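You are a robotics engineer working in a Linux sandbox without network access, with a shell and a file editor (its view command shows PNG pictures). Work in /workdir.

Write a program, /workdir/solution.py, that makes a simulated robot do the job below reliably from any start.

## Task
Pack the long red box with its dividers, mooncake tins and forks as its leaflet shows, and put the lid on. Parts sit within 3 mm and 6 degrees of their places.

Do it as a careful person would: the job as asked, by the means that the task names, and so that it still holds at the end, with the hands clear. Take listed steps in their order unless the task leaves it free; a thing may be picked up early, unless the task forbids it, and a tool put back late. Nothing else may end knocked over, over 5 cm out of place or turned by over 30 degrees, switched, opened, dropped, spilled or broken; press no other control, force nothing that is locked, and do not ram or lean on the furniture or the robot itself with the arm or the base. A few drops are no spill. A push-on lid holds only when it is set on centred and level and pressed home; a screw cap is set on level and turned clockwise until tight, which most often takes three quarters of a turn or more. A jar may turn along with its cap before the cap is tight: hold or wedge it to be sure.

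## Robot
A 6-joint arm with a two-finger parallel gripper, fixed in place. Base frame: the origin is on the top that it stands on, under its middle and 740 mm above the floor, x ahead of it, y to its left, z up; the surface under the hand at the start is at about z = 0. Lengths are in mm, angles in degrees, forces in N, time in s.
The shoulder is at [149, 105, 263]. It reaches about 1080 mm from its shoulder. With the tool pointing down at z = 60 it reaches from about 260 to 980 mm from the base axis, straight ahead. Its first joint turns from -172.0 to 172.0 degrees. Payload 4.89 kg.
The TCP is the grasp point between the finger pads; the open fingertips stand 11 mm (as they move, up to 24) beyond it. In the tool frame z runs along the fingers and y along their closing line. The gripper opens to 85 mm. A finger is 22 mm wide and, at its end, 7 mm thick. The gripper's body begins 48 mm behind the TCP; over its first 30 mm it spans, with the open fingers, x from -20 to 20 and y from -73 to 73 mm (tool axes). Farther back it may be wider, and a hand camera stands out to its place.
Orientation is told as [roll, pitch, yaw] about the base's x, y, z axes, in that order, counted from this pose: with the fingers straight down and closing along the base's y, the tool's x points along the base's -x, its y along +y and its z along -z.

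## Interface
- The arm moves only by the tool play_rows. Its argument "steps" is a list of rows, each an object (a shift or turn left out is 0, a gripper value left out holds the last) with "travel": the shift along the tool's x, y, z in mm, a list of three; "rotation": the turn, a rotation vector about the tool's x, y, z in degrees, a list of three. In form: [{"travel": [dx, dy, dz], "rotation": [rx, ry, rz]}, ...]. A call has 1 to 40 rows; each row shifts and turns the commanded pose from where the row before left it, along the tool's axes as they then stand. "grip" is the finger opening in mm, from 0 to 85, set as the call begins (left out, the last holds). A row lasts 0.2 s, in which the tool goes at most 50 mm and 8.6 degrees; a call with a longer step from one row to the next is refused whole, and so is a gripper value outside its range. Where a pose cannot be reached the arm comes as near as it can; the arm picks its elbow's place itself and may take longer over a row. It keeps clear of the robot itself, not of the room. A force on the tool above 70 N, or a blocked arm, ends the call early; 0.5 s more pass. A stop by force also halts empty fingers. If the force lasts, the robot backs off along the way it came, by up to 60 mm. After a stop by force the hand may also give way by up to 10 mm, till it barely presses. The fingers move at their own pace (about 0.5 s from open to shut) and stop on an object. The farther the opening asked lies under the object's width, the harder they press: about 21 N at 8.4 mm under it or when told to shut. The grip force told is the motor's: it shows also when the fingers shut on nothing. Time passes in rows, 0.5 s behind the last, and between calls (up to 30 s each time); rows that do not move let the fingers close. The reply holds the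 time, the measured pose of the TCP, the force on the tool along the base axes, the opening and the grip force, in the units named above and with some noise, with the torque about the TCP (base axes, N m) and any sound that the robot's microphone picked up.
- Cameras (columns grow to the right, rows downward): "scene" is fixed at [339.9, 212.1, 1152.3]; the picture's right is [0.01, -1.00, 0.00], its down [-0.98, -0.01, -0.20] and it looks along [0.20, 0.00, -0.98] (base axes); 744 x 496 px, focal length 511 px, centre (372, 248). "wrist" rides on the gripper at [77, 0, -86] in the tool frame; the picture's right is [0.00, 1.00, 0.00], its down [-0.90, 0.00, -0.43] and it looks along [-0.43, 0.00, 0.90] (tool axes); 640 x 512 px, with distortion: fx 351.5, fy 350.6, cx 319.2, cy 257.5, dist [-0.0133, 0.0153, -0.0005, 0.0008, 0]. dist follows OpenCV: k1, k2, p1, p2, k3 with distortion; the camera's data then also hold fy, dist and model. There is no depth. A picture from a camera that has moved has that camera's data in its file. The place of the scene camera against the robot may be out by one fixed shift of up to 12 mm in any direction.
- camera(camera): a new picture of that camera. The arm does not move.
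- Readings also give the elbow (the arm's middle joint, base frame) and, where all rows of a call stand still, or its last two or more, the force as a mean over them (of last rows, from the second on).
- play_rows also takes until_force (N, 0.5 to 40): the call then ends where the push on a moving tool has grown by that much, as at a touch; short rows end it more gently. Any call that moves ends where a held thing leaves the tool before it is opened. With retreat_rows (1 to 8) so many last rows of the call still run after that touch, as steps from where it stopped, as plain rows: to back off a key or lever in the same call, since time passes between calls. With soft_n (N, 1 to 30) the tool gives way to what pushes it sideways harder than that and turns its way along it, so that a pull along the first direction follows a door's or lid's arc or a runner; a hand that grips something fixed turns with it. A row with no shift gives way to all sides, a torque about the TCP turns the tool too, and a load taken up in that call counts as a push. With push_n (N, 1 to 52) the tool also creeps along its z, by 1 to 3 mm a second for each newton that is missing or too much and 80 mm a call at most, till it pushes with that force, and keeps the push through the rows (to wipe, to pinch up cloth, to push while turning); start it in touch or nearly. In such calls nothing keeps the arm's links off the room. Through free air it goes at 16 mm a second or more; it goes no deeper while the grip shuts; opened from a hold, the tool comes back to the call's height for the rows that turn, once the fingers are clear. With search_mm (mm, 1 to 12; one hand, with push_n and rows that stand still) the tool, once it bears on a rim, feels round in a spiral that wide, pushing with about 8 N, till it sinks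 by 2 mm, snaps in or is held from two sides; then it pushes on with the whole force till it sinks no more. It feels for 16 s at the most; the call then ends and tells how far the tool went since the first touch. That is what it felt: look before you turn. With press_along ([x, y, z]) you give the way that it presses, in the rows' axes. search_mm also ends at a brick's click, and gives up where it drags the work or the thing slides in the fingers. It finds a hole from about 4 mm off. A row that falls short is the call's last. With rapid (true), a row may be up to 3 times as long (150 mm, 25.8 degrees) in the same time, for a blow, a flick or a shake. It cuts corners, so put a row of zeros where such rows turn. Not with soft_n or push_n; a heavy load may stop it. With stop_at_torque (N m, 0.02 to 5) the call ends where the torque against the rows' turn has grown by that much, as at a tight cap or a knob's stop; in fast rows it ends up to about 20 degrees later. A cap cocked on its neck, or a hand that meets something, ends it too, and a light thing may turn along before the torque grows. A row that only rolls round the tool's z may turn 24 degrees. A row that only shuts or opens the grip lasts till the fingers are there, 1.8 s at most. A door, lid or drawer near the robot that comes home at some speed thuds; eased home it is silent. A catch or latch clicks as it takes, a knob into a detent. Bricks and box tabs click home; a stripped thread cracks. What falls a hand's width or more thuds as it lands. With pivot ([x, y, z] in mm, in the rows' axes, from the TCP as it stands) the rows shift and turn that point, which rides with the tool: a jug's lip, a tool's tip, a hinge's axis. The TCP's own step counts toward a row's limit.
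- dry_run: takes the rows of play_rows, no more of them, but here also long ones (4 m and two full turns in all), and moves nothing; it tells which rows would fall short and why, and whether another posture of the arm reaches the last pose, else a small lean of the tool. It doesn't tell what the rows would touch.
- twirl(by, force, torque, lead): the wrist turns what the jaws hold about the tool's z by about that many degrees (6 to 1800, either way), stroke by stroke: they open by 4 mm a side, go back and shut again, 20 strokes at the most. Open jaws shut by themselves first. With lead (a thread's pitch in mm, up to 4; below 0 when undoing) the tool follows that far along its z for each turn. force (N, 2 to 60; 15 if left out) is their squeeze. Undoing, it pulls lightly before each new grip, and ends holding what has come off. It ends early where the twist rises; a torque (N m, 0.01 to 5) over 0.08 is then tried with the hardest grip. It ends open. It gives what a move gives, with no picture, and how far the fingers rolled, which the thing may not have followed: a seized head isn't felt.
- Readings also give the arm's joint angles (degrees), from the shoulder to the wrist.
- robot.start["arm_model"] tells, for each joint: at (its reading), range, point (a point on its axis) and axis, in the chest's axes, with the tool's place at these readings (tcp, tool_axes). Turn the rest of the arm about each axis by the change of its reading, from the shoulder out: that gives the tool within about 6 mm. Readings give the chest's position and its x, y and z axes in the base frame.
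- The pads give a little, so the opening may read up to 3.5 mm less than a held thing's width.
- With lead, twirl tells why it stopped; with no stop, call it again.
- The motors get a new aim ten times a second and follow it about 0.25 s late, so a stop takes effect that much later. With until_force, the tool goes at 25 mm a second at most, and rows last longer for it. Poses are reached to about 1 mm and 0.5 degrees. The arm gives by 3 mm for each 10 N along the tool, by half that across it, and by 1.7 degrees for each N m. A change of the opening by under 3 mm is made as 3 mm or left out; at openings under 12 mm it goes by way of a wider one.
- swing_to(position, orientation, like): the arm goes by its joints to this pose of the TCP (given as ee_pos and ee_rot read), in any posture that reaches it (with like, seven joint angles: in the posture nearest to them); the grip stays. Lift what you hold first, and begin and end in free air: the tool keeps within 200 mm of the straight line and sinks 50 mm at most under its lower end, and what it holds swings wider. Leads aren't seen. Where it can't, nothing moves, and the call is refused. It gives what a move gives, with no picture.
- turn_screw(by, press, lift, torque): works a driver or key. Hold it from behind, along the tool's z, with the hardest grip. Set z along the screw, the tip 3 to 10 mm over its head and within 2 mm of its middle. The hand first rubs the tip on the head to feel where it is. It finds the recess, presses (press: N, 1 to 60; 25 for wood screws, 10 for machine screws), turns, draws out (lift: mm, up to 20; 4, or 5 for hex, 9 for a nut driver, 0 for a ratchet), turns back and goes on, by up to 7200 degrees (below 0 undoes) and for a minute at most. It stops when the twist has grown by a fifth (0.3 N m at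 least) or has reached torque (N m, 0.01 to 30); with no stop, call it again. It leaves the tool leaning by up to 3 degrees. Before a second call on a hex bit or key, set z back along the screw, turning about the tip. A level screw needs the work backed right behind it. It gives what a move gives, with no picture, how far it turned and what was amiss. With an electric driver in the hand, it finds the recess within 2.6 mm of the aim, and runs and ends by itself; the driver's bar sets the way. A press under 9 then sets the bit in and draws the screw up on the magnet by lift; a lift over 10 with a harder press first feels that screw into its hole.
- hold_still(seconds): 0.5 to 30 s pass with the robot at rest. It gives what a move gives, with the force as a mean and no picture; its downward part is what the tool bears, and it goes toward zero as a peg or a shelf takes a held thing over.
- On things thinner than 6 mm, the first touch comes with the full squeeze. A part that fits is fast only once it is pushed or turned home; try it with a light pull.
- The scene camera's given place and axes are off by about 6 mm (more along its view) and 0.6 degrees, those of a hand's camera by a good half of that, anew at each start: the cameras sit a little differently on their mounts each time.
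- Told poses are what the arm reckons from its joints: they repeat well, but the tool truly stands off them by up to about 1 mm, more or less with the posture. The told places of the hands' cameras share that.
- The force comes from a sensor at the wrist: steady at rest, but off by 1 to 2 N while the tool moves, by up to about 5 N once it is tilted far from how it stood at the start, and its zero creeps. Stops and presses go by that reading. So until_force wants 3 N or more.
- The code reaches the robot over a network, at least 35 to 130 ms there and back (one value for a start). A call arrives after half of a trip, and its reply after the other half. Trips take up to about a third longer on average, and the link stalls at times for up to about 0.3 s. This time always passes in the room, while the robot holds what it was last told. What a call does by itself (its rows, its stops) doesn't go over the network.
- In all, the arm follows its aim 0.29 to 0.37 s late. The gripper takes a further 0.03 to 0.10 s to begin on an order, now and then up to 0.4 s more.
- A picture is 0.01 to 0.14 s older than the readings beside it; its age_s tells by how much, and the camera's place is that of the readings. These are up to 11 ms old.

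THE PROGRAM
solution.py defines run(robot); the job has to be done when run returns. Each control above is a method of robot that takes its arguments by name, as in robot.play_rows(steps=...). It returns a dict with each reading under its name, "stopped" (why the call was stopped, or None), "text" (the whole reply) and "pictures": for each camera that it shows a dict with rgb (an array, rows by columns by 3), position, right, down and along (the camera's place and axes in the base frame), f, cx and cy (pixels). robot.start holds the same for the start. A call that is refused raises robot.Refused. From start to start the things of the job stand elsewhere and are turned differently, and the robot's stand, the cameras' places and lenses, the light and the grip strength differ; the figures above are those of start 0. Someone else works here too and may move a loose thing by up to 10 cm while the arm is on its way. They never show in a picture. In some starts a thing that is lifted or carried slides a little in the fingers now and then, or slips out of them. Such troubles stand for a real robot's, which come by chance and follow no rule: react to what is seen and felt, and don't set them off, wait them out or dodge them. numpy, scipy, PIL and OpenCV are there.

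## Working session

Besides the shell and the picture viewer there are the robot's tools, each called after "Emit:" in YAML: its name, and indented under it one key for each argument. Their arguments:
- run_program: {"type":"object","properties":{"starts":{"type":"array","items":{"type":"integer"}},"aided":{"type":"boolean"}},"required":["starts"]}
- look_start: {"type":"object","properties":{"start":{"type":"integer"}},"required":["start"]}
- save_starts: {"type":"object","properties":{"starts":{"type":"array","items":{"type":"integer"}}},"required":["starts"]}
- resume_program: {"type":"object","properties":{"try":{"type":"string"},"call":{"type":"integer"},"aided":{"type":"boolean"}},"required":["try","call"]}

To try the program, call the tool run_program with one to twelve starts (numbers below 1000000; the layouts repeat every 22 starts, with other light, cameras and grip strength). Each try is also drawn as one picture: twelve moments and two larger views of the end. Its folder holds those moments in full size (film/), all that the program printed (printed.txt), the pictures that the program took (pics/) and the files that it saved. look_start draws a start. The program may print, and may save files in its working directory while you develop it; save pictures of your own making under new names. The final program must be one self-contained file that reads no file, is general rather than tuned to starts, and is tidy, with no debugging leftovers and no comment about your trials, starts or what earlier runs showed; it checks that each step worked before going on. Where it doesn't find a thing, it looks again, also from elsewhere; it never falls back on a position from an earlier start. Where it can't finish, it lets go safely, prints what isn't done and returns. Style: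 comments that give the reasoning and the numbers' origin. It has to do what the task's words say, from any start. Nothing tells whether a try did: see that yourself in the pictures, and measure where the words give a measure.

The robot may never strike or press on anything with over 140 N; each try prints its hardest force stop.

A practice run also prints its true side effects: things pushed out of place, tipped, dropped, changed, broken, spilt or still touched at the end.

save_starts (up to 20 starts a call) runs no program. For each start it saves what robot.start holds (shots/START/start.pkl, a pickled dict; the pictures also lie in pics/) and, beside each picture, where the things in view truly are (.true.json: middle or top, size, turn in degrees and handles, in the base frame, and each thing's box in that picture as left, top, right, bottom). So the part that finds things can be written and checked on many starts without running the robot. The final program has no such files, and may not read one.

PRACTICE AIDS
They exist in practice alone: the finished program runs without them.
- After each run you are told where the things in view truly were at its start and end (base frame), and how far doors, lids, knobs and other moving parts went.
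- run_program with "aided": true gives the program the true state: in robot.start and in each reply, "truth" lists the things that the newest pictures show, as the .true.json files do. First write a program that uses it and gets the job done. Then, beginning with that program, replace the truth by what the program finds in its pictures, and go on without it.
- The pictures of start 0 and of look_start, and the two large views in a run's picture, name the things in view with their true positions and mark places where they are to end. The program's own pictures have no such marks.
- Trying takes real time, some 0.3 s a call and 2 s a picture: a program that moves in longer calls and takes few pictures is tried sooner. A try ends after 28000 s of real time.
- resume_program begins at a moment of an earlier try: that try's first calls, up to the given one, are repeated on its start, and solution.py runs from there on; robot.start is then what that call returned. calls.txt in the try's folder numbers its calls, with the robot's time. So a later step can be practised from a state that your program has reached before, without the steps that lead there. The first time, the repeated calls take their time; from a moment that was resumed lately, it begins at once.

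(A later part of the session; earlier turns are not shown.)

```bash
cd /workdir/dev && cat p3_bench.py
```

```text
# --------------------------------------------------------------------------
# What is where
# --------------------------------------------------------------------------

class Thing:
    def __init__(self, kind, frame):
        self.kind, self.frame = kind, frame
        self.in_box = False

    @property
    def position(self):
        return self.frame[:3, 3]

    def corners(self):
        return apply(self.frame, self.kind.corners())

    def solids(self):
        if self.kind is BOX:
            walls = ([(x, 0, 3, 134) for x in (-144.7, PARTITION, 144.7)]
                     + [(0, y, 292, 3) for y in (-65.7, 65.7)])
            return ([Solid(self.frame @ pose(x, y), (*size, 34)) for x, y, *size in walls]
                    + [Solid(self.frame, (302, 145, FLOOR))])
        knob = [Solid(self.frame, (28, 28, 64), True)] if self.kind is LID else []
        return [self.kind.solid(self.frame)] + knob


class Cloud:
    """Whatever else stands on the table (leaflets, posts, its raised edge), as points."""

    def __init__(self, points):
        self.tree = cKDTree(points)

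    def distance(self, points):
        # The points are good to about 3 mm; far ones don't matter.
        return np.minimum(self.tree.query(points, distance_upper_bound=120)[0], 120) - 3


class Bench:
    """Keeps track of the things, and looks for them."""

    # How many there are of each kind that is searched for; the dividers come with their holder.
    WANTED = {LID: 1, BOX: 1, HOLDER: 1, CARTON: 1, RED: 2, GOLD: 2, GREEN: 2, BLUE: 2}

    def __init__(self, robot):
        self.robot, self.arm = robot, Arm(robot)
        self.things, self.held = [], None
        self.points = np.zeros((0, 3))
        self.mount = np.eye(4)
        self.camera = inv(self.arm.tool) @ View(robot.start['pictures']['wrist']).told
        # The scene camera is aimed at the work.
        scene = View(robot.start['pictures']['scene'])
        self.middle = scene.eye - scene.camera[:3, 2] * scene.eye[2] / scene.camera[2, 2]
        self.start = self.arm.tool
        # Until the table has been surveyed, only the air from the starting height up counts as free.
        self.unknown = [Solid(pose(), (4000, 4000, self.start[2, 3] - 30))]

    def all(self, kind):
        return [thing for thing in self.things if thing.kind is kind]

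    @property
    def box(self):
        return self.all(BOX)[0]

    def solids(self, without=()):
        return ([solid for thing in self.things if thing is not self.held and thing not in without
                 for solid in thing.solids()] + self.unknown + [Cloud(self.points)])

    def screens(self, subject):
        """What may hide part of a thing's outline."""
        return [solid for thing in self.things
                if thing is not subject and norm(thing.position - subject.position) < 300
                for solid in thing.solids()]

    def load(self):
        """Points of the thing in the hand, in the tool frame."""
        if self.held is None:
            return None
        corners = apply(self.held.in_hand, self.held.kind.corners())
        if self.held.kind.is_round:
            return corners
        return np.vstack([np.linspace(corners[k], corners[(k + 2) % 8], 9) for k in range(8)])

    def travel(self, goal):
        self.arm.travel(goal, self.solids(), self.load())

    def strain(self, tools):
        """How awkward each tool pose is, on a scale where a degree of lean counts 1.

        A wall may stand right behind the table, so the hand should stay over the
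        ground that the robot and the things found enclose.
        """
        q = np.nan_to_num(self.arm.kin.joints(tools))
        now = np.nan_to_num(self.arm.kin.joints(self.arm.tool[None]))[0]
        ground = np.vstack([self.middle, self.start[:3, 3], self.arm.kin.origin, (0, 100, 0)]
                           + [thing.corners() for thing in self.things])
        sides = ConvexHull(ground[:, :2]).equations
        bulk = hand_spheres(85)[-8:]
        centres = bulk[:, :3] @ tools[:, :2, :3].transpose(0, 2, 1) + tools[:, None, :2, 3]
        beyond = ((centres @ sides[:, :2].T + sides[:, 2]).max(2) + bulk[:, 3]).max(1)
        return (np.degrees(np.arccos(np.clip(-tools[:, 2, 2], -1, 1)))
                + 0.02 * np.abs(q[:, 5] - now[5]) + 0.5 * np.maximum(np.abs(q[:, 2] - 86) - 64, 0)
                + 0.5 * np.maximum(beyond - 50, 0))

    # ----- looking

    def look(self):
        view = View(self.robot.camera(camera='wrist')['pictures']['wrist'], self.mount)
        view.hide_hand(self.arm.tool, self.arm.opening)
        return view

    def look_at(self, points, distance, avoid=(), yaw=None):
        """Takes the wrist camera to where it sees the points, and not from the places to avoid."""
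        target = points.mean(0)
        # The fingers hide the picture's lower corners, so the aim lies 11 degrees above its middle.
        aim = apply(self.camera, distance * np.array([0, -0.19, 0.98]))
        turns = np.array(list(itertools.product(np.arange(0, 360, 15.0), range(-45, 46, 15))))
        tools = np.array([pose(*target, *turn) @ DOWN @ pose(*-aim) for turn in turns])
        cameras = tools @ self.camera
        seen = (points - cameras[:, None, :3, 3]) @ cameras[:, :3, :3]
        across, down = np.abs(seen[..., 0]) / seen[..., 2], seen[..., 1] / seen[..., 2]
        hidden = (across > 0.85) | (np.abs(down) > 0.68) | ((down > 0.12) & (across > 0.33))
        sight = (cameras[:, :3, 3] - target) / distance
        room = clearance(self.arm.kin, tools, 85, self.solids(), self.load())
        cost = (0.6 * self.strain(tools) + 0.4 * np.degrees(np.arccos(sight[:, 2].clip(-1, 1)))
                + 60 * hidden.mean(1) + np.maximum(40 - room, 0))
        if yaw is not None:
            cost += 0.3 * np.abs(wrap(turns[:, 0] - yaw))
        for eye in avoid:
            # Glare is gone some 25 degrees away.
            cost += 120 * np.maximum(0.45 - norm(sight - (eye - target) / norm(eye - target), axis=1), 0)
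        for best in np.argsort(cost)[:6]:
            if room[best] > 15 and self.arm.route(tools[best], self.solids(), self.load()) is not None:
                self.travel(tools[best])
                if self.held is None and self.arm.opening < 80:
                    self.arm.grip(85)
                return self.look()
        raise Trouble('there is no place to look from')

    def notice(self, kind, frame):
        """Enters a thing, unless one is known there."""
        if any(thing.kind.covers(apply(inv(thing.frame), frame[:3, 3])) for thing in self.things
               if thing.kind is kind or (thing.kind is LID and kind is not CARTON)):
            return
        if len(self.all(kind)) < self.WANTED[kind]:
            self.things.append(Thing(kind, frame))

    def detect(self, view, centre):
        """Enters the things that a view shows and that are still missing."""
        for kind in self.missing():
            for likeness, frame in kind.spot(view, (*centre[:2], 0), 420, 3):
                if kind is HOLDER:
                    fits = [fit(divider, [view], frame @ slot, screens=[HOLDER.solid(frame)])
                            for divider, slot in HOLDER.slots]
                    if likeness > 0.5 and not self.all(HOLDER) and min(f[1] for f in fits) > Plain.GOOD:
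                        self.things += [Thing(HOLDER, frame)] + [
                            Thing(divider, frame @ slot) for divider, slot in HOLDER.slots]
                    continue
                frame, quality = kind.measure(view, frame)
                # The lid has the box's outline, but not its partition.
                if kind is BOX and max(partition_shown(view, frame @ pose(yaw=turn))
                                       for turn in (0, 180)) < 12:
                    continue
                if quality > kind.GOOD:
                    self.notice(kind, frame)

    def missing(self):
        return [kind for kind, count in self.WANTED.items() if len(self.all(kind)) < count]

    def overview(self, target, distance=520, avoid=()):
        """Three pictures round a corner, for the things in view and for all that stands tall."""
        views = [self.look_at(target + np.pad(rectangle(130, 130)[:4], ((0, 0), (0, 1))), distance, avoid)]
        here = self.arm.tool
        # Steps of 45 mm across the line of sight; of each two, the one with more room is taken.
        for axis in self.camera[:3, :2].T:
            steps = np.array([here @ pose(*axis * side) for side in (-45, 45)])
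            room = np.minimum(clearance(self.arm.kin, steps, 85, self.solids()), 40)
            if room.max() > 0:
                self.travel(steps[(room - self.strain(steps)).argmax()])
                views.append(self.look())
        for view in views[::2]:
            self.detect(view, target)
        if len(views) == 3:
            self.add_points(stereo(views))
        return views[0]

    def add_points(self, points):
        """Keeps the points above the table that have company and aren't the robot's own."""
        points = points[(points[:, 2] > 30) & (points[:, 2] < self.start[2, 3])]
        points = points[np.min([solid.distance(points) for solid in FIXED_SOLIDS[1:]], 0) > 25]
        company = cKDTree(points).query_ball_point(points, 7, return_length=True)
        cells = np.unique(np.round(points[company >= 10] / 4), axis=0)
        self.points = np.vstack([self.points, 4 * cells])
        self.drop_points()

    def drop_points(self):
        """The job's own things are kept track of one by one, as they will move."""
        for thing in self.things:
            for solid in thing.solids():
                self.points = self.points[solid.distance(self.points) > 14]

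    def hints(self):
        """Where the scene camera suggests that the missing things are, then places all round."""
        scene = View(self.robot.camera(camera='scene')['pictures']['scene'])
        hits = [(likeness, frame[:3, 3]) for kind in self.missing()
                for likeness, frame in kind.spot(scene, self.middle, 700, self.WANTED[kind])
                if likeness > 0.45 and not any(norm(thing.position - frame[:3, 3]) < 50
                                               for thing in self.all(kind))]
        return ([place for _, place in sorted(hits, key=lambda hit: -hit[0])]
                + [thing.position for thing in self.all(HOLDER)]
                + [apply(pose(*self.middle, turn), (330, 0, 0)) for turn in (0, 180, 60, 240, 120, 300)])

    def search(self, visited):
        """Takes overviews until nothing is missing; a place is looked at from two sides at most."""
        for most in (1, 2):
            while self.missing():
                for place in self.hints():
                    earlier = [eye for there, eye in visited if norm(there - place) < 120]
                    if len(earlier) < most:
                        break
                else:
                    break
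                try:
                    visited.append((place, self.overview(place, avoid=earlier).eye))
                except Trouble:
                    visited.append((place, place + (0, 0, 1)))
        if self.missing():
            raise Trouble('not found: ' + ', '.join(map(str, self.missing())))

    def survey(self):
        """Finds all things and obstacles, and calibrates the wrist camera on the box."""
        visited = [(self.middle, self.overview(self.middle).eye)]
        self.search(visited)
        # Obstacles matter wherever the hand will work.
        for thing in self.things:
            if min(norm(place - thing.position) for place, _ in visited) > 230:
                visited.append((thing.position, self.overview(thing.position).eye))
        # The leaflet's top is out of such views, so the nearest tall thing gets one of its own.
        tall = self.points[self.points[:, 2] > 120]
        if len(tall):
            near = norm(tall - self.middle, axis=1)
            self.overview(np.append(tall[near < near.min() + 200, :2].mean(0), 150), 480)
        self.unknown = []
        self.calibrate()

    def calibrate(self):
        box = self.box
        for _ in range(3):
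            self.locate(box)
            yaw = yaw_of(box.frame)
            views = [self.look_at(apply(box.frame, BOX.corners() * 0.5 + (x, 0, 10)), distance, yaw=yaw + turn)
                     for x, distance, turn in ((-50, 220, 90), (50, 220, 90), (0, 300, 180),
                                               (50, 200, 270), (-50, 280, 270), (0, 190, 0))]
            self.mount, frame, quality = calibrate(views, box.frame)
            if quality > Plain.GOOD:
                box.frame = max((frame, frame @ pose(yaw=180)),
                                key=lambda turned: sum(partition_shown(view, turned) for view in views))
                return
            self.mount = np.eye(4)
        raise Trouble('the views of the box do not agree')

    # ----- following the things

    def moved(self, thing, frame):
        """Enters a thing's new frame; what stands in it has gone along."""
        for other in self.things:
            inside = thing.kind.covers(apply(inv(thing.frame), other.position)) and other.position[2] > 3
            if thing.kind in (BOX, HOLDER) and inside and other not in (thing, self.held):
                other.frame = frame @ inv(thing.frame) @ other.frame
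        thing.frame = frame

    def confirm(self, thing, view, spread=(4, 4, 1e-3, 1e-3, 1e-3, 2)):
        """Measures a thing that should be where it was; tells whether it is."""
        frame, quality, _ = fit(thing.kind, [view], thing.frame, spread, (7, 4, 3, 2, 2), self.screens(thing))
        if quality > thing.kind.GOOD:
            self.moved(thing, frame)
        return quality > thing.kind.GOOD

    def recognise(self, thing, view):
        """Measures a thing at or near its last place; someone may have moved it by up to 100 mm."""
        kind, old = thing.kind, thing.frame
        if isinstance(kind, Plain):
            if self.confirm(thing, view):
                return True
        guesses = [old] if isinstance(kind, Printed) else []
        for level in sorted({old[2, 3], 0}, reverse=True):
            guesses += [frame for _, frame in kind.spot(view, (*old[:2, 3], level), 140, 3)]
        for guess in guesses:
            frame, quality = kind.measure(view, guess)
            if quality > kind.GOOD and not any(
                    other is not thing and kind.covers(apply(inv(other.frame), frame[:3, 3]), 5)
                    for other in self.all(kind) + self.all(LID) * (kind is BOX)):
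                if isinstance(kind, Plain) and abs(yaw_of(inv(old) @ frame)) > 90:
                    frame = frame @ pose(yaw=180)
                self.moved(thing, frame)
                return True
        return False

    def locate(self, thing):
        """Looks at a thing from close by; failing that, from other sides and from farther off."""
        distance = 150 + 0.4 * thing.kind.size[0]
        eyes = []
        for farther in (0, 60, 150, 220):
            view = self.look_at(thing.corners(), distance + farther, eyes)
            if self.recognise(thing, view):
                self.drop_points()
                return view
            eyes.append(view.eye)
        raise Trouble(f'the {thing.kind} is not where it was')
```

```bash
cd /workdir/dev && cat p4_job.py p9_debug.py build.sh; cat ../runs/011_start0/log.txt | cut -c1-200; ls ../runs/011_start0 ../runs/011_start0/pics
```

```text
# --------------------------------------------------------------------------
# The job
# --------------------------------------------------------------------------

class Grip:
    """How a kind of part is taken."""

    def __init__(self, width, wide, tight, loose, tips, offsets, yaws, spread, drop=0):
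        """width is the part's between the pads; wide, tight and loose are the openings asked to
        come, to hold and to let go; tips is the fingertips' height on the part; offsets and yaws
        are where along it and how turned the hand may be; spread is how far it may then sit off
        in the fingers; drop is how far above its seat it may be let go."""
        self.width, self.wide, self.tight, self.loose = width, wide, tight, loose
        self.spread, self.drop = spread, drop
        choices = list(itertools.product(offsets, yaws, (0, 6, -6, 12, -12, 20, -20, 30, -30, 40, -40)))
        # The hand leans about its closing line, which lowers one corner of the 22 mm pads.
        self.holds = np.array([pose(0, 0, tips + 11 * np.sin(np.radians(abs(lean))), yaw)
                               @ pose(-offset, pitch=lean) @ DOWN @ pose(z=-fingertip(width))
                               for offset, yaw, lean in choices])
        self.cost = np.array([0.4 * abs(offset - offsets[0]) for offset, _, _ in choices])


# Tins and carton are held by the part that stands above the box's rim.  The carton cracks in a
# full grip, so it gets 2.5 mm of squeeze, about 7 N.  A divider is held off its middle, so that
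# the camera sees its near end and the fingers stay clear of the divider that it crosses.
TIN_GRIP = Grip(51, 68, 41, 58, 30.5, [0], np.arange(0, 360, 7.5), (3, 3, 3, 4, 4, 4), drop=2)
GRIPS = {**dict.fromkeys(TINS, TIN_GRIP),
         LONG: Grip(3, 18, 0, 13, 11, [42, 55, 70], (0, 180), (3, 0.5, 2, 0.3, 2, 0.4)),
         SHORT: Grip(3, 18, 0, 13, 11, [20, 26, 34, -20, -28], (0, 180), (3, 0.5, 2, 0.3, 2, 0.4)),
         CARTON: Grip(24, 40, 21.5, 33, 25, [0, 10, -10, 20, -20], (0, 180), (3, 1, 3, 1, 4, 1), drop=7),
         LID: Grip(28, 50, 15, 45, 45, [0], (90, 270, 75, 105, 255, 285), (2, 2, 2, 3, 2, 3))}

# The leaflet's steps, with each part's place in the box's frame, whose +x end is the fork bay.
# The main bay's middle is at x = -16 and the long divider's notches are 63.5 mm apart.
COLUMNS = -16 + 63.5 * np.array([-1.5, -0.5, 0.5, 1.5])
PLAN = ([(LONG, pose(-16, 0, FLOOR))]
        + [(SHORT, pose(-16 + 63.5 * notch, 0, FLOOR, 90)) for notch in (-1, 0, 1)]
        + [(tin, pose(COLUMNS[column], 32.4 * row, FLOOR)) for tin, column, row in (
            (GOLD, 2, 1), (GOLD, 1, -1), (RED, 3, 1), (RED, 0, -1),
            (BLUE, 0, 1), (BLUE, 3, -1), (GREEN, 1, 1), (GREEN, 2, -1))]
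        + [(CARTON, pose(128.8, 0, FLOOR, 90)), (LID, pose(z=12))])


class Packer:
    TRIES = 6

    def __init__(self, robot):
        self.bench = Bench(robot)
        self.arm = self.bench.arm
        self.done = []

    # ----- planning

    def room(self, thing, tools, opening, heights):
        """Clearance from the box or holder and their contents, and from everything else."""
        bench = self.bench
        exact = [other for other in bench.things if other is not thing
                 and (other.kind in (BOX, HOLDER) or other.position[2] > 3)]
        groups = [solid for other in exact for solid in other.solids()], bench.solids(exact + [thing])
        return [np.min([clearance(self.arm.kin, shifted(tools, z=height), opening, solids)
                        for height in heights], 0) for solids in groups]

    def effort(self, thing, tools, opening, heights):
        """The cost of working at each tool pose; infinite where there is no room."""
        exact, rough = self.room(thing, tools, opening, heights)
        cost = self.bench.strain(tools) + 2 * np.maximum(18 - rough, 0) + 2 * np.maximum(2.5 - exact, 0)
        return np.where((exact > 0.8) & (rough > 0), cost, np.inf)

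    def choose(self, thing, goals):
        """The best hold (tool pose in the thing's frame) and the number of the goal that it suits."""
        grip = GRIPS[thing.kind]
        take = grip.cost + self.effort(thing, thing.frame @ grip.holds, grip.wide, (0, 25, 50))
        holds, take = grip.holds[take < np.inf], take[take < np.inf]
        if not len(holds):
            raise Trouble(f'the {thing.kind} cannot be reached')
        costs = np.array([take + self.effort(thing, goal @ holds, grip.loose, (grip.drop, 30, 60))
                          for goal in goals])
        goal, hold = np.unravel_index(costs.argmin(), costs.shape)
        return (holds[hold], goal) if costs.min() < np.inf else (None, None)

    def free_spots(self, thing):
        """Places on the open table between the things, in easy reach, for a change of grip."""
        bench, kin = self.bench, self.arm.kin
        x, y = np.meshgrid(*[np.arange(-450, 451, 20)] * 2)
        spots = bench.box.position + np.column_stack([x.ravel(), y.ravel(), np.zeros(x.size)])
        sides = ConvexHull(np.vstack([other.corners() for other in bench.things])[:, :2]).equations
        spots = spots[(spots[:, :2] @ sides[:, :2].T + sides[:, 2]).max(1) < -25]
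        room = np.min([solid.distance(spots + (0, 0, z)) for z in (5, 45, 90)
                       for solid in bench.solids([thing]) + FIXED_SOLIDS[1:]], 0)
        room[BOX.covers(apply(inv(bench.box.frame), spots))] = 0
        room -= thing.kind.size[0] / 2
        reach = norm(spots[:, :2] - kin.origin[:2], axis=1)
        cost = (4 * np.maximum(55 - room, 0) + np.maximum(np.abs(reach - 570) - 200, 0)
                + 0.1 * norm(spots - thing.position, axis=1))
        spots = spots[room > 15][np.argsort(cost[room > 15])[:12:4]]

        def bearing(point):
            return np.degrees(np.arctan2(point[1] - kin.origin[1], point[0] - kin.origin[0]))

        yaw = yaw_of(thing.frame) - bearing(thing.position)
        return [pose(*spot, yaw + bearing(spot) + turn) for spot in spots for turn in (0, 45, -45)]

    # ----- handling

    def take(self, thing, hold):
        """Grips the thing and lifts it clear; tells whether it was still where it had been seen."""
        bench, arm, grip = self.bench, self.arm, GRIPS[thing.kind]
        arm.grip(grip.wide)
        bench.travel(shifted(thing.frame @ hold, z=50))
        seen = thing.frame
        if not bench.confirm(thing, bench.look()) or gap(seen, thing.frame)[0] > 5:
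            return False
        target = thing.frame @ hold
        arm.settle(shifted(target, z=26))
        if not arm.feel(target, 3):
            raise Trouble(f'the fingers met something on their way to the {thing.kind}')
        arm.grip(grip.tight)
        # The pads give, so the opening may read up to 3.5 mm less than the width.
        if not grip.width - 4 < arm.opening < grip.width + 2.5:
            raise Trouble(f'the fingers did not shut on the {thing.kind}')
        bench.held, thing.in_hand = thing, inv(hold)
        arm.move(shifted(arm.tool, z=32), 6)
        return True

    def in_hand(self, thing):
        """Measures how the thing sits in the fingers; returns the view, with the thing masked."""
        view = self.bench.look()
        pad = apply(inv(thing.in_hand), (0, 0, 15))
        frame, quality, error = fit(thing.kind, [view], self.arm.tool @ thing.in_hand,
                                    GRIPS[thing.kind].spread, (16, 12, 8, 5, 3, 2, 2), pivot=pad)
        if quality < thing.kind.GOOD:
            raise Trouble(f'the {thing.kind} does not show in the hand')
        thing.frame, thing.in_hand = frame, inv(self.arm.tool) @ frame
        view.hide(thing.corners())
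        return view

    def put(self, thing, goal):
        """Sets the held thing down at goal(), which follows the box."""
        bench, arm, grip = self.bench, self.arm, GRIPS[thing.kind]
        for _ in range(3):
            hover = shifted(goal() @ inv(thing.in_hand), z=62)
            # A step towards the camera's side brings the box's edge into the picture.
            aside = -30 if thing.kind is LID else 40 * isinstance(thing.kind, Divider)
            bench.travel(shifted(hover, *aside * hover[:2, 0]))
            view = self.in_hand(thing)
            if goal()[2, 3] > 0 and not bench.confirm(bench.box, view):
                raise Trouble('the box is not where it was')
            target = goal() @ inv(thing.in_hand)
            heights = np.arange(0, 20.0)
            clear = self.room(thing, np.array([shifted(target, z=z) for z in heights]), grip.loose, [0])[0] > 1
            target = shifted(target, z=heights[clear.argmax()] if not clear[0] else -0.5)
            arm.move(shifted(target, z=55), 25)
            arm.settle(shifted(target, z=34))
            arm.feel(target, 2)
            self.in_hand(thing)
            distance, angle = gap(thing.frame, target @ inv(arm.tool) @ arm.tool @ inv(inv(thing.in_hand)))
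            if gap(arm.tool, target)[0] < 3:
                break
            arm.move(shifted(arm.tool, z=30), 6)
        arm.grip(grip.loose)
        bench.held, thing.frame = None, goal()
        arm.move(shifted(arm.tool, z=40), 8)

    def error(self, thing, place):
        """How far a thing's middle is from its place in the box, in mm and degrees."""
        middle = pose(z=thing.kind.size[2] / 2)
        return min((gap(thing.frame @ middle, self.bench.box.frame @ turned @ middle)
                    for turned in self.ways(thing.kind, place)), key=lambda error: error[1])

    @staticmethod
    def ways(kind, place):
        """A divider fits both ways round."""
        return [place, place @ pose(yaw=180)] if isinstance(kind, Divider) else [place]

    def pack(self, kind, place):
        bench = self.bench
        thing = min((thing for thing in bench.all(kind) if thing not in self.done),
                    key=lambda thing: norm(thing.position - bench.box.position))
        for _ in range(self.TRIES):
            view = bench.locate(thing)
            distance, angle = self.error(thing, place)
            if distance < 20:
                bench.confirm(bench.box, view)
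                bench.confirm(thing, view, RESTING)
                distance, angle = self.error(thing, place)
                print(f'{kind}: {distance:.1f} mm and {angle:.1f} degrees from its place')
                if distance < 2.2 and angle < 4:
                    self.done.append(thing)
                    return
            ways = self.ways(kind, place)
            hold, way = self.choose(thing, [bench.box.frame @ way for way in ways])
            if hold is not None:
                if self.take(thing, hold):
                    self.put(thing, lambda: bench.box.frame @ ways[way])
                continue
            spots = self.free_spots(thing)
            hold, spot = self.choose(thing, spots)
            if hold is None:
                raise Trouble(f'no grip suits the {kind}')
            if self.take(thing, hold):
                self.put(thing, lambda: spots[spot])
        raise Trouble(f'the {kind} is not in its place')

    def run(self):
        self.bench.survey()
        for kind, place in PLAN:
            self.pack(kind, place)


def run(robot):
    packer = Packer(robot)
    try:
        packer.run()
    except Trouble as trouble:
        print('Not done:', trouble)


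# ======== development only ========
import pickle, time, traceback
np.set_printoptions(precision=1, suppress=True, linewidth=160)
LOG = open('log.txt', 'w')
STATE = {'n': 0}
def log(*a):
    print(*a, file=LOG, flush=True)
def tw(m): return np.r_[m[:3, 3], Rotation.from_matrix(m[:3, :3]).as_rotvec(degrees=True)]
class Spy:
    def __init__(self, robot):
        self.robot, self.start, self.Refused = robot, robot.start, robot.Refused
    def __getattr__(self, name):
        def call(**k):
            STATE['n'] += 1
            r = getattr(self.robot, name)(**k)
            if name == 'camera': log(f"  #{STATE['n']} camera {k['camera']}")
            elif r.get('stopped') or r.get('heard') or any('reach' in key for key in r):
                log(f"  #{STATE['n']} {name} t={r.get('time_s')} pos={r.get('ee_pos')} open={r.get('opening')} F={r.get('wrist_force')} stopped={r.get('stopped')} heard={r.get('heard')}", [(key, r[key]) for key in r if 'reach' in key])
            return r
        return call
_fit = fit
def fit(kind, views, frame, *a, **k):
    r = _fit(kind, views, frame, *a, **k)
    import sys
    who = sys._getframe(1).f_code.co_name
    if who not in ('measure', 'detect'): log(f'    fit[{who}] {kind} q={r[1]:.2f} d={tw(inv(frame) @ r[0])} sd={r[2]}')
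    return r
def traced(cls, name, show):
    f = getattr(cls, name)
    def g(self, *a, **k):
        log(f"{name} #{STATE['n']} t={self.arm.reply['time_s']} cpu={time.process_time():.0f}", show(self, *a))
        if name in SAVE: dump(self.bench if hasattr(self, 'bench') else self, f"state{STATE['n']}.pkl")
        try: return f(self, *a, **k)
        except Trouble as e:
            log(f'  TROUBLE in {name}: {e}'); raise
    setattr(cls, name, g)
SAVE = ('pack',)
def dump(b, file):
    pickle.dump(dict(things=[(t.kind.name, t.frame) for t in b.things], points=b.points.astype(np.int16), mount=b.mount, middle=b.middle, start=b.start, camera=b.camera, tool=b.arm.tool), open(file, 'wb'))
def th(t): return f'{t.kind} at {t.position} yaw {yaw_of(t.frame):.1f}'
def hd(h): return f'hold {h[:3, 3]} yaw {yaw_of(h @ DOWN):.0f} lean {tilt_of(h @ DOWN):.0f}'
traced(Bench, 'overview', lambda s, t, *a: f'{t} missing {list(map(str, s.missing()))}')
traced(Bench, 'calibrate', lambda s: f'{len(s.points)} points')
traced(Bench, 'locate', lambda s, t: th(t))
traced(Packer, 'pack', lambda s, k, p, *a: f'{k} mount {tw(s.bench.mount)}')
traced(Packer, 'take', lambda s, t, h, *a: th(t) + ' ' + hd(h))
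traced(Packer, 'put', lambda s, t, g, *a: f'open {s.arm.opening} grip {s.arm.reply["grip_force"]}')
_run = run
def run(robot):
    _run(Spy(robot))
    log(f'end cpu={time.process_time():.0f}')
#!/bin/bash
cd /workdir/dev
cat p1_core.py p2_vision.py p3_bench.py p4_job.py > ../solution.py
[ "$1" = final ] || cat p9_debug.py >> ../solution.py
python -c "import ast;ast.parse(open('../solution.py').read())" && python -m pyflakes ../solution.py 2>/dev/null; wc -l ../solution.py
overview #0 t=0.0 cpu=0 [578.4 213.4   0. ] missing ['lid', 'box', 'divider holder', 'fork carton', 'red tin', 'gold tin', 'green tin', 'blue tin']
  #2 camera wrist
  #4 camera wrist
  #6 camera wrist
  #7 camera scene
overview #7 t=5.8 cpu=10 [1015.9  232.1    0. ] missing ['divider holder', 'fork carton', 'blue tin']
  #9 camera wrist
  #11 camera wrist
  #13 camera wrist
  #14 camera scene
overview #14 t=20.3 cpu=17 [717.2 158.3   0. ] missing ['divider holder', 'fork carton']
  #16 camera wrist
  #18 camera wrist
  #20 camera wrist
  #21 camera scene
overview #21 t=32.1 cpu=25 [281.8 -65.6   0. ] missing ['divider holder', 'fork carton']
  #23 camera wrist
  #25 camera wrist
  #27 camera wrist
  #28 camera scene
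overview #28 t=46.1 cpu=31 [248.4 213.4   0. ] missing ['fork carton']
  #30 camera wrist
  #32 camera wrist
  #34 camera wrist
overview #34 t=57.3 cpu=34 [588.2 -34.8  -0. ] missing []
  #36 camera wrist
  #38 camera wrist
  #40 camera wrist
overview #40 t=66.1 cpu=35 [747.6 489.9   0. ] missing []
  #42 camera wrist
  #44 camera wrist
  #46 camera wrist
overview #46 t=74.9 cpu=36 [ 763.2 -156.2  150. ] missing []
  #48 camera wrist
  #50 camera wrist
  #52 camera wrist
calibrate #52 t=82.2 cpu=37 32704 points
locate #52 t=82.2 cpu=37 box at [456.1 210.2  -0. ] yaw 40.4
  #54 camera wrist
    fit[confirm] box q=0.47 d=[0.3 2.7 0.  0.  0.  0.6] sd=[0.1 0.1 0.  0.  0.  0. ]
  #56 camera wrist
    fit[confirm] box q=0.96 d=[ 3.   0.1  0.   0.  -0.   0. ] sd=[0.1 0.  0.  0.  0.  0. ]
  #58 camera wrist
  #60 camera wrist
  #62 camera wrist
  #64 camera wrist
  #66 camera wrist
  #68 camera wrist
pack #68 t=113.1 cpu=39 long divider mount [ 1.7  1.1  4.8  0.2  0.1 -0.3]
locate #68 t=113.1 cpu=39 long divider at [ 320.7 -121.     5. ] yaw -36.0
  #70 camera wrist
    fit[confirm] long divider q=0.92 d=[ 2.9  1.9 -0.   0.   0.   0.5] sd=[0.1 0.  0.  0.  0.  0. ]
take #70 t=116.5 cpu=39 long divider at [ 324.1 -121.1    5. ] yaw -35.5 hold [42.  -0.  35.4] yaw 180 lean 0
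  #73 camera wrist
    fit[confirm] long divider q=1.00 d=[-0.4 -0.3  0.   0.   0.  -0. ] sd=[0.1 0.  0.  0.  0.  0. ]
put #80 t=137.6 cpu=39 open 2.9 grip 16.1
  #82 camera wrist
    fit[in_hand] long divider q=1.00 d=[-0.7  0.5  4.  -0.3  2.1 -0. ] sd=[0.3 0.1 1.6 0.1 0.9 0. ]
    fit[confirm] box q=1.00 d=[ 0.1 -0.1  0.  -0.  -0.   0. ] sd=[0.  0.1 0.  0.  0.  0. ]
  #88 play_rows t=157.8 pos=[435.3, 196.1, 42.0] open=2.9 F=[-0.7, 0.6, 1.0] stopped=stopped in row 18: the force on the tool changed by as much as was asked; the commanded pose now lies on the row's 
  #89 play_rows t=158.9 pos=[435.3, 196.1, 42.0] open=2.9 F=[-0.5, 0.3, 0.5] stopped=stopped in row 3: the force on the tool changed by as much as was asked; the commanded pose now lies on the row's l
  #90 camera wrist
    fit[in_hand] long divider q=0.95 d=[-0.6 -0.2  1.7 -0.1  0.7  0.1] sd=[0.3 0.1 1.7 0.1 0.9 0. ]
  #93 camera wrist
    fit[in_hand] long divider q=0.98 d=[-0.2  0.   1.1  0.1  0.9 -0. ] sd=[0.3 0.1 1.6 0.1 0.9 0. ]
    fit[confirm] box q=1.00 d=[-0.3  0.1  0.   0.  -0.  -0.1] sd=[0.  0.1 0.  0.  0.  0. ]
  #99 play_rows t=172.0 pos=[435.9, 195.9, 59.1] open=2.9 F=[-0.3, 0.9, 0.6] stopped=stopped in row 9: the force on the tool changed by as much as was asked; the commanded pose now lies on the row's l
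  #100 play_rows t=173.2 pos=[435.1, 196.3, 58.9] open=2.9 F=[-0.4, 0.6, 0.5] stopped=stopped in row 3: the force on the tool changed by as much as was asked; the commanded pose now lies on the row's 
  #101 camera wrist
    fit[in_hand] long divider q=0.92 d=[ 0.7  0.3 -0.6  0.  -3.5  0. ] sd=[0.2 0.1 1.6 0.1 0.9 0. ]
  #104 camera wrist
    fit[in_hand] long divider q=0.93 d=[-0.5  0.1  0.7  0.1  0.2 -0.1] sd=[0.2 0.  1.6 0.1 0.9 0. ]
    fit[confirm] box q=1.00 d=[ 1.  -0.   0.   0.  -0.  -0.1] sd=[0.  0.1 0.  0.  0.  0. ]
  #110 play_rows t=186.0 pos=[433.7, 195.0, 59.1] open=2.9 F=[-0.2, 0.7, 1.0] stopped=stopped in row 7: the force on the tool changed by as much as was asked; the commanded pose now lies on the row's 
  #111 play_rows t=187.1 pos=[434.0, 194.7, 59.0] open=2.9 F=[0.2, 0.9, 0.3] stopped=stopped in row 3: the force on the tool changed by as much as was asked; the commanded pose now lies on the row's l
  #112 camera wrist
    fit[in_hand] long divider q=1.00 d=[ 0.8 -0.3 -0.6  0.1 -3.   0. ] sd=[0.2 0.  1.6 0.1 0.8 0. ]
locate #115 t=192.8 cpu=40 long divider at [466.5 221.7   6. ] yaw -139.6
  #118 camera wrist
    fit[confirm] long divider q=0.95 d=[-0.   2.9  0.  -0.  -0.   1. ] sd=[4. 0. 0. 0. 0. 0.]
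    fit[confirm] box q=0.98 d=[ 0.7 -0.1  0.  -0.   0.  -0. ] sd=[0.1 0.  0.  0.  0.  0. ]
    fit[confirm] long divider q=0.97 d=[ 0.   0.1  0.  -0.  -0.   0. ] sd=[10.   1.5  5.   5.   5.   1. ]
take #118 t=197.0 cpu=40 long divider at [467.8 219.1   6. ] yaw -138.6 hold [42.  -0.  35.4] yaw 180 lean 0
  #121 camera wrist
    fit[confirm] long divider q=0.98 d=[-0.  -4.   0.   0.  -0.  -1.4] sd=[4. 0. 0. 0. 0. 0.]
put #128 t=213.6 cpu=41 open 2.9 grip 16.4
  #130 camera wrist
    fit[in_hand] long divider q=0.99 d=[ 3.   0.3  2.9 -1.3 -7.  -0.1] sd=[0.  0.1 1.6 0.2 0.3 0. ]
    fit[confirm] box q=1.00 d=[ 0.  -0.2  0.   0.  -0.  -0. ] sd=[0.  0.1 0.  0.  0.  0. ]
  #137 camera wrist
    fit[in_hand] long divider q=0.92 d=[ 0.1  0.1  0.7 -0.1 -0.2 -0. ] sd=[0.  0.1 1.6 0.2 0.2 0. ]
locate #139 t=230.8 cpu=41 long divider at [465.8 221.5   6. ] yaw -139.7
  #142 camera wrist
    fit[confirm] long divider q=0.95 d=[ 0.   1.2  0.  -0.   0.  -0. ] sd=[4. 0. 0. 0. 0. 0.]
    fit[confirm] box q=0.99 d=[-0.1  0.3  0.  -0.   0.   0. ] sd=[0.1 0.  0.  0.  0.  0. ]
    fit[confirm] long divider q=0.95 d=[-0.  -0.3 -0.   0.   0.  -0. ] sd=[10.   1.5  5.   5.   5.   1. ]
pack #142 t=235.2 cpu=41 short divider mount [ 1.7  1.1  4.8  0.2  0.1 -0.3]
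locate #142 t=235.2 cpu=41 short divider at [ 239.4 -105.2    5. ] yaw -36.0
  #144 camera wrist
    fit[confirm] short divider q=1.00 d=[ 3.2  1.  -0.  -0.  -0.   0.4] sd=[0.1 0.  0.  0.  0.  0.1]
take #144 t=238.6 cpu=41 short divider at [ 242.6 -106.2    5. ] yaw -35.6 hold [39.1 -0.  37.1] yaw 180 lean 12
  #147 camera wrist
    fit[confirm] short divider q=1.00 d=[-0.4  0.4  0.   0.   0.   0.1] sd=[0.2 0.  0.  0.  0.  0.1]
put #154 t=258.0 cpu=41 open 2.9 grip 16.3
  #156 camera wrist
    fit[in_hand] short divider q=1.00 d=[ 0.3  0.9  1.9 -0.3 -0.5 -0.1] sd=[1.  0.1 1.6 0.2 0.7 0.1]
    fit[confirm] box q=0.93 d=[ 0.1  0.6 -0.  -0.   0.   0. ] sd=[0.1 0.  0.  0.  0.  0. ]
  #161 play_rows t=272.7 pos=[489.8, 292.3, 62.4] open=2.9 F=[-1.3, 0.4, 0.2] stopped=stopped in row 9: the force on the tool changed by as much as was asked; the commanded pose now lies on the row's 
  #162 play_rows t=275.4 pos=[490.4, 292.1, 48.5] open=2.9 F=[-1.1, 0.8, 2.6] stopped=stopped in row 11: the force on the tool changed by as much as was asked; the commanded pose now lies on the row's
  #163 play_rows t=276.7 pos=[490.3, 292.2, 48.4] open=2.9 F=[-0.6, 0.7, 1.1] stopped=stopped in row 3: the force on the tool changed by as much as was asked; the commanded pose now lies on the row's 
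  #164 camera wrist
    fit[in_hand] short divider q=0.51 d=[-3.  -0.3  6.5 -0.4  4.6  0.1] sd=[1.8 0.1 1.7 0.2 1.5 0.1]
  TROUBLE in put: the short divider does not show in the hand
  TROUBLE in pack: the short divider does not show in the hand
end cpu=42
../runs/011_start0:
calls.txt
film
film.png
log.txt
pics
printed.txt
solution.py
state142.pkl
state68.pkl

../runs/011_start0/pics:
000_scene.json
000_scene.png
000_wrist.json
000_wrist.png
002_wrist.json
002_wrist.png
004_wrist.json
004_wrist.png
007_wrist.json
007_wrist.png
008_scene.json
008_scene.png
011_wrist.json
011_wrist.png
013_wrist.json
013_wrist.png
015_wrist.json
015_wrist.png
016_scene.json
016_scene.png
019_wrist.json
019_wrist.png
021_wrist.json
021_wrist.png
023_wrist.json
023_wrist.png
024_scene.json
024_scene.png
027_wrist.json
027_wrist.png
029_wrist.json
029_wrist.png
031_wrist.json
031_wrist.png
032_scene.json
032_scene.png
034_wrist.json
034_wrist.png
037_wrist.json
037_wrist.png
039_wrist.json
039_wrist.png
042_wrist.json
042_wrist.png
044_wrist.json
044_wrist.png
046_wrist.json
046_wrist.png
049_wrist.json
049_wrist.png
051_wrist.json
051_wrist.png
053_wrist.json
053_wrist.png
056_wrist.json
056_wrist.png
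058_wrist.json
058_wrist.png
060_wrist.json
060_wrist.png
063_wrist.json
063_wrist.png
066_wrist.json
066_wrist.png
068_wrist.json
068_wrist.png
070_wrist.json
070_wrist.png
073_wrist.json
073_wrist.png
075_wrist.json
075_wrist.png
078_wrist.json
078_wrist.png
080_wrist.json
080_wrist.png
083_wrist.json
083_wrist.png
087_wrist.json
087_wrist.png
098_wrist.json
098_wrist.png
107_wrist.json
107_wrist.png
110_wrist.json
110_wrist.png
119_wrist.json
119_wrist.png
123_wrist.json
123_wrist.png
132_wrist.json
132_wrist.png
139_wrist.json
139_wrist.png
142_wrist.json
142_wrist.png
152_wrist.json
152_wrist.png
160_wrist.json
160_wrist.png
166_wrist.json
166_wrist.png
168_wrist.json
168_wrist.png
172_wrist.json
172_wrist.png
182_wrist.json
182_wrist.png
190_wrist.json
190_wrist.png
```

```bash
cd /workdir/runs/011_start0; cat calls.txt | cut -c1-220 | sed -n '1,5p;88,200p'; cat printed.txt
```

```text
1 2.9 s play_rows
2 3.0 s camera
3 4.2 s play_rows
4 4.3 s camera
5 5.8 s play_rows
88 157.8 s play_rows
89 158.9 s play_rows
90 159.0 s camera
91 161.1 s play_rows
92 162.5 s play_rows
93 162.6 s camera
94 164.2 s play_rows
95 165.8 s play_rows
96 167.1 s play_rows
97 168.4 s play_rows
98 169.7 s play_rows
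99 172.0 s play_rows
100 173.2 s play_rows
101 173.3 s camera
102 175.6 s play_rows
103 176.9 s play_rows
104 176.9 s camera
105 178.5 s play_rows
106 180.1 s play_rows
107 181.4 s play_rows
108 182.7 s play_rows
109 183.9 s play_rows
110 186.0 s play_rows
111 187.1 s play_rows
112 187.2 s camera
113 189.3 s play_rows
114 190.8 s play_rows
115 192.8 s play_rows
116 195.2 s play_rows
117 197.0 s play_rows
118 197.1 s camera
119 199.1 s play_rows
120 201.4 s play_rows
121 201.5 s camera
122 203.2 s play_rows
123 204.4 s play_rows
124 205.7 s play_rows
125 206.9 s play_rows
126 209.8 s play_rows
127 211.3 s play_rows
128 213.6 s play_rows
129 215.1 s play_rows
130 215.2 s camera
131 216.7 s play_rows
132 218.4 s play_rows
133 219.7 s play_rows
134 221.0 s play_rows
135 222.2 s play_rows
136 226.9 s play_rows
137 227.0 s camera
138 228.5 s play_rows
139 230.8 s play_rows
140 233.2 s play_rows
141 235.2 s play_rows
142 235.3 s camera
143 238.6 s play_rows
144 238.7 s camera
145 240.7 s play_rows
146 245.8 s play_rows
147 245.8 s camera
148 247.6 s play_rows
149 248.8 s play_rows
150 250.1 s play_rows
151 251.4 s play_rows
152 254.2 s play_rows
153 255.7 s play_rows
154 258.0 s play_rows
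155 264.4 s play_rows
156 264.5 s camera
157 266.0 s play_rows
158 267.7 s play_rows
159 269.0 s play_rows
160 270.3 s play_rows
161 272.7 s play_rows
162 275.4 s play_rows
163 276.7 s play_rows
164 276.7 s camera
long divider: 3.0 mm and 1.1 degrees from its place
long divider: 0.8 mm and 0.1 degrees from its place
Not done: the short divider does not show in the hand
```

View /workdir/runs/011_start0/film.png

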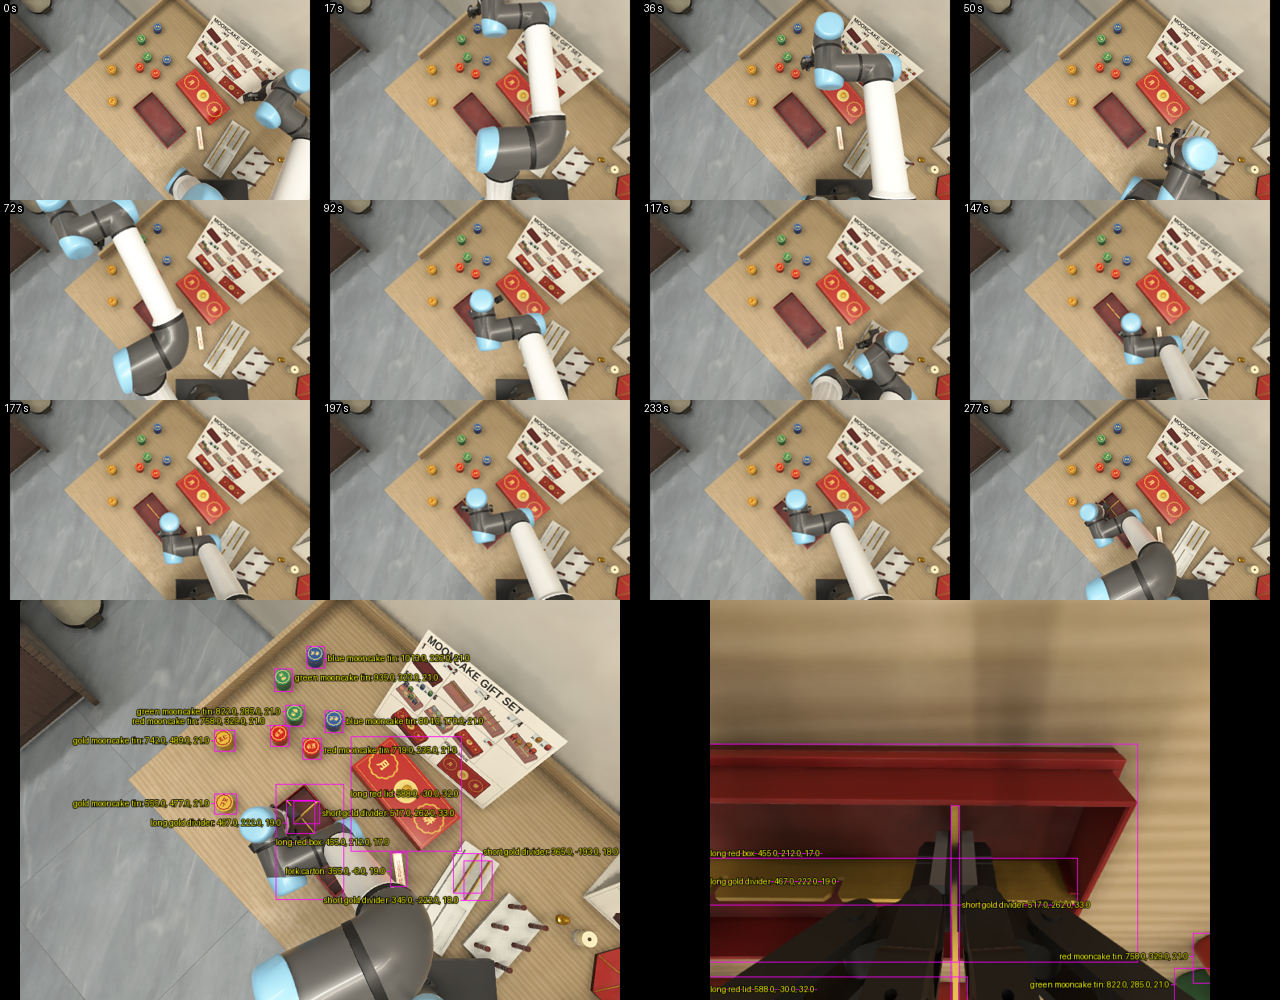

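```bash
cd /workdir/runs/011_start0/pics; cat /workdir/dev/mont.py; python /workdir/dev/mont.py /tmp/m.png 3 0.8 087_wrist.png 098_wrist.png 107_wrist.png 110_wrist.png 119_wrist.png 139_wrist.png 152_wrist.png 182_wrist.png 190_wrist.png; cat /workdir/dev/lib.py
```

```text
import sys,cv2,numpy as np
# usage: mont.py out cols scale files...
out,cols,sc=sys.argv[1],int(sys.argv[2]),float(sys.argv[3])
ims=[]
for f in sys.argv[4:]:
    rot=f.endswith('@'); f=f.rstrip('@')
    im=cv2.imread(f)
    if rot: im=im[::-1,::-1].copy()
    im=cv2.resize(im,None,fx=sc,fy=sc,interpolation=cv2.INTER_CUBIC if sc>1 else cv2.INTER_AREA)
    cv2.putText(im,f.split('/')[-1][:24],(3,14),0,.5,(255,255,0),1); ims.append(im)
h=max(i.shape[0] for i in ims);w=max(i.shape[1] for i in ims)
ims=[np.pad(i,((0,h-i.shape[0]),(0,w-i.shape[1]),(0,0))) for i in ims]
while len(ims)%cols: ims.append(np.zeros((h,w,3),np.uint8))
cv2.imwrite(out,np.vstack([np.hstack(ims[k:k+cols]) for k in range(0,len(ims),cols)]))
import pickle,json,time,glob,sys
exec(open('/workdir/dev/p1_core.py').read()+open('/workdir/dev/p2_vision.py').read())
np.set_printoptions(precision=2,suppress=True,linewidth=160)
KN={'long red box':BOX,'long gold divider':LONG,'short gold divider':SHORT,'fork carton':CARTON,'red mooncake tin':RED,'gold mooncake tin':GOLD,'green mooncake tin':GREEN,'blue mooncake tin':BLUE,'long red lid':LID,'divider holder':HOLDER}
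def truths(tr):
    out=[]
    for t in tr:
        k=KN.get(t['name'])
        if k: out.append((k,pose(*t['centre'][:2],t['foot_top_z'][0],t['yaw']+(90 if k in(CARTON,HOLDER) else 0))))
    return out
def wview(pic,rd,mount=np.eye(4)):
    v=View(pic,mount); v.hide_hand(v.camera@inv(NOM),rd['opening']); return v
NOM=pose(77,0,-86); NOM[:3,:3]=Rotation.from_matrix(np.array([[0,1,0],[-.9019,0,-.4319],[-.4319,0,.9019]]).T).as_matrix()
STARTS=[4,5,6,8,10,12,14,16,20,21]
def data(s): return pickle.load(open(f'/workdir/runs/007_start{s}/data.pkl','rb'))
def show(v):
    im=v.image[...,:3].copy(); im[v.image[...,3]<.95]+=[0,60,0]; return np.clip(im,0,255).astype(np.uint8)
def draw(im,v,kind,frame,col=(0,255,255),sc=1):
    c=kind.corners(); q=(v.pixels(apply(frame,c))+.5)*sc-.5
    cv2.polylines(im,[np.int32(q[1::2]*16)],True,col,1,cv2.LINE_AA,4)
    cv2.polylines(im,[np.int32(((v.pixels(apply(frame,[[0,0,kind.size[2]],[kind.size[0]/2,0,kind.size[2]]]))+.5)*sc-.5)*16)],False,col,1,cv2.LINE_AA,4)
def mont(ims,cols,sc=1,f='/tmp/m.png'):
    ims=[cv2.resize(i,None,fx=sc,fy=sc,interpolation=cv2.INTER_AREA) for i in ims]
    h=max(i.shape[0] for i in ims);w=max(i.shape[1] for i in ims)
    ims=[np.pad(i,((0,h-i.shape[0]),(0,w-i.shape[1]),(0,0))) for i in ims]
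    while len(ims)%cols: ims.append(ims[0]*0)
    cv2.imwrite(f,np.vstack([np.hstack(ims[k:k+cols]) for k in range(0,len(ims),cols)])[...,::-1])
```

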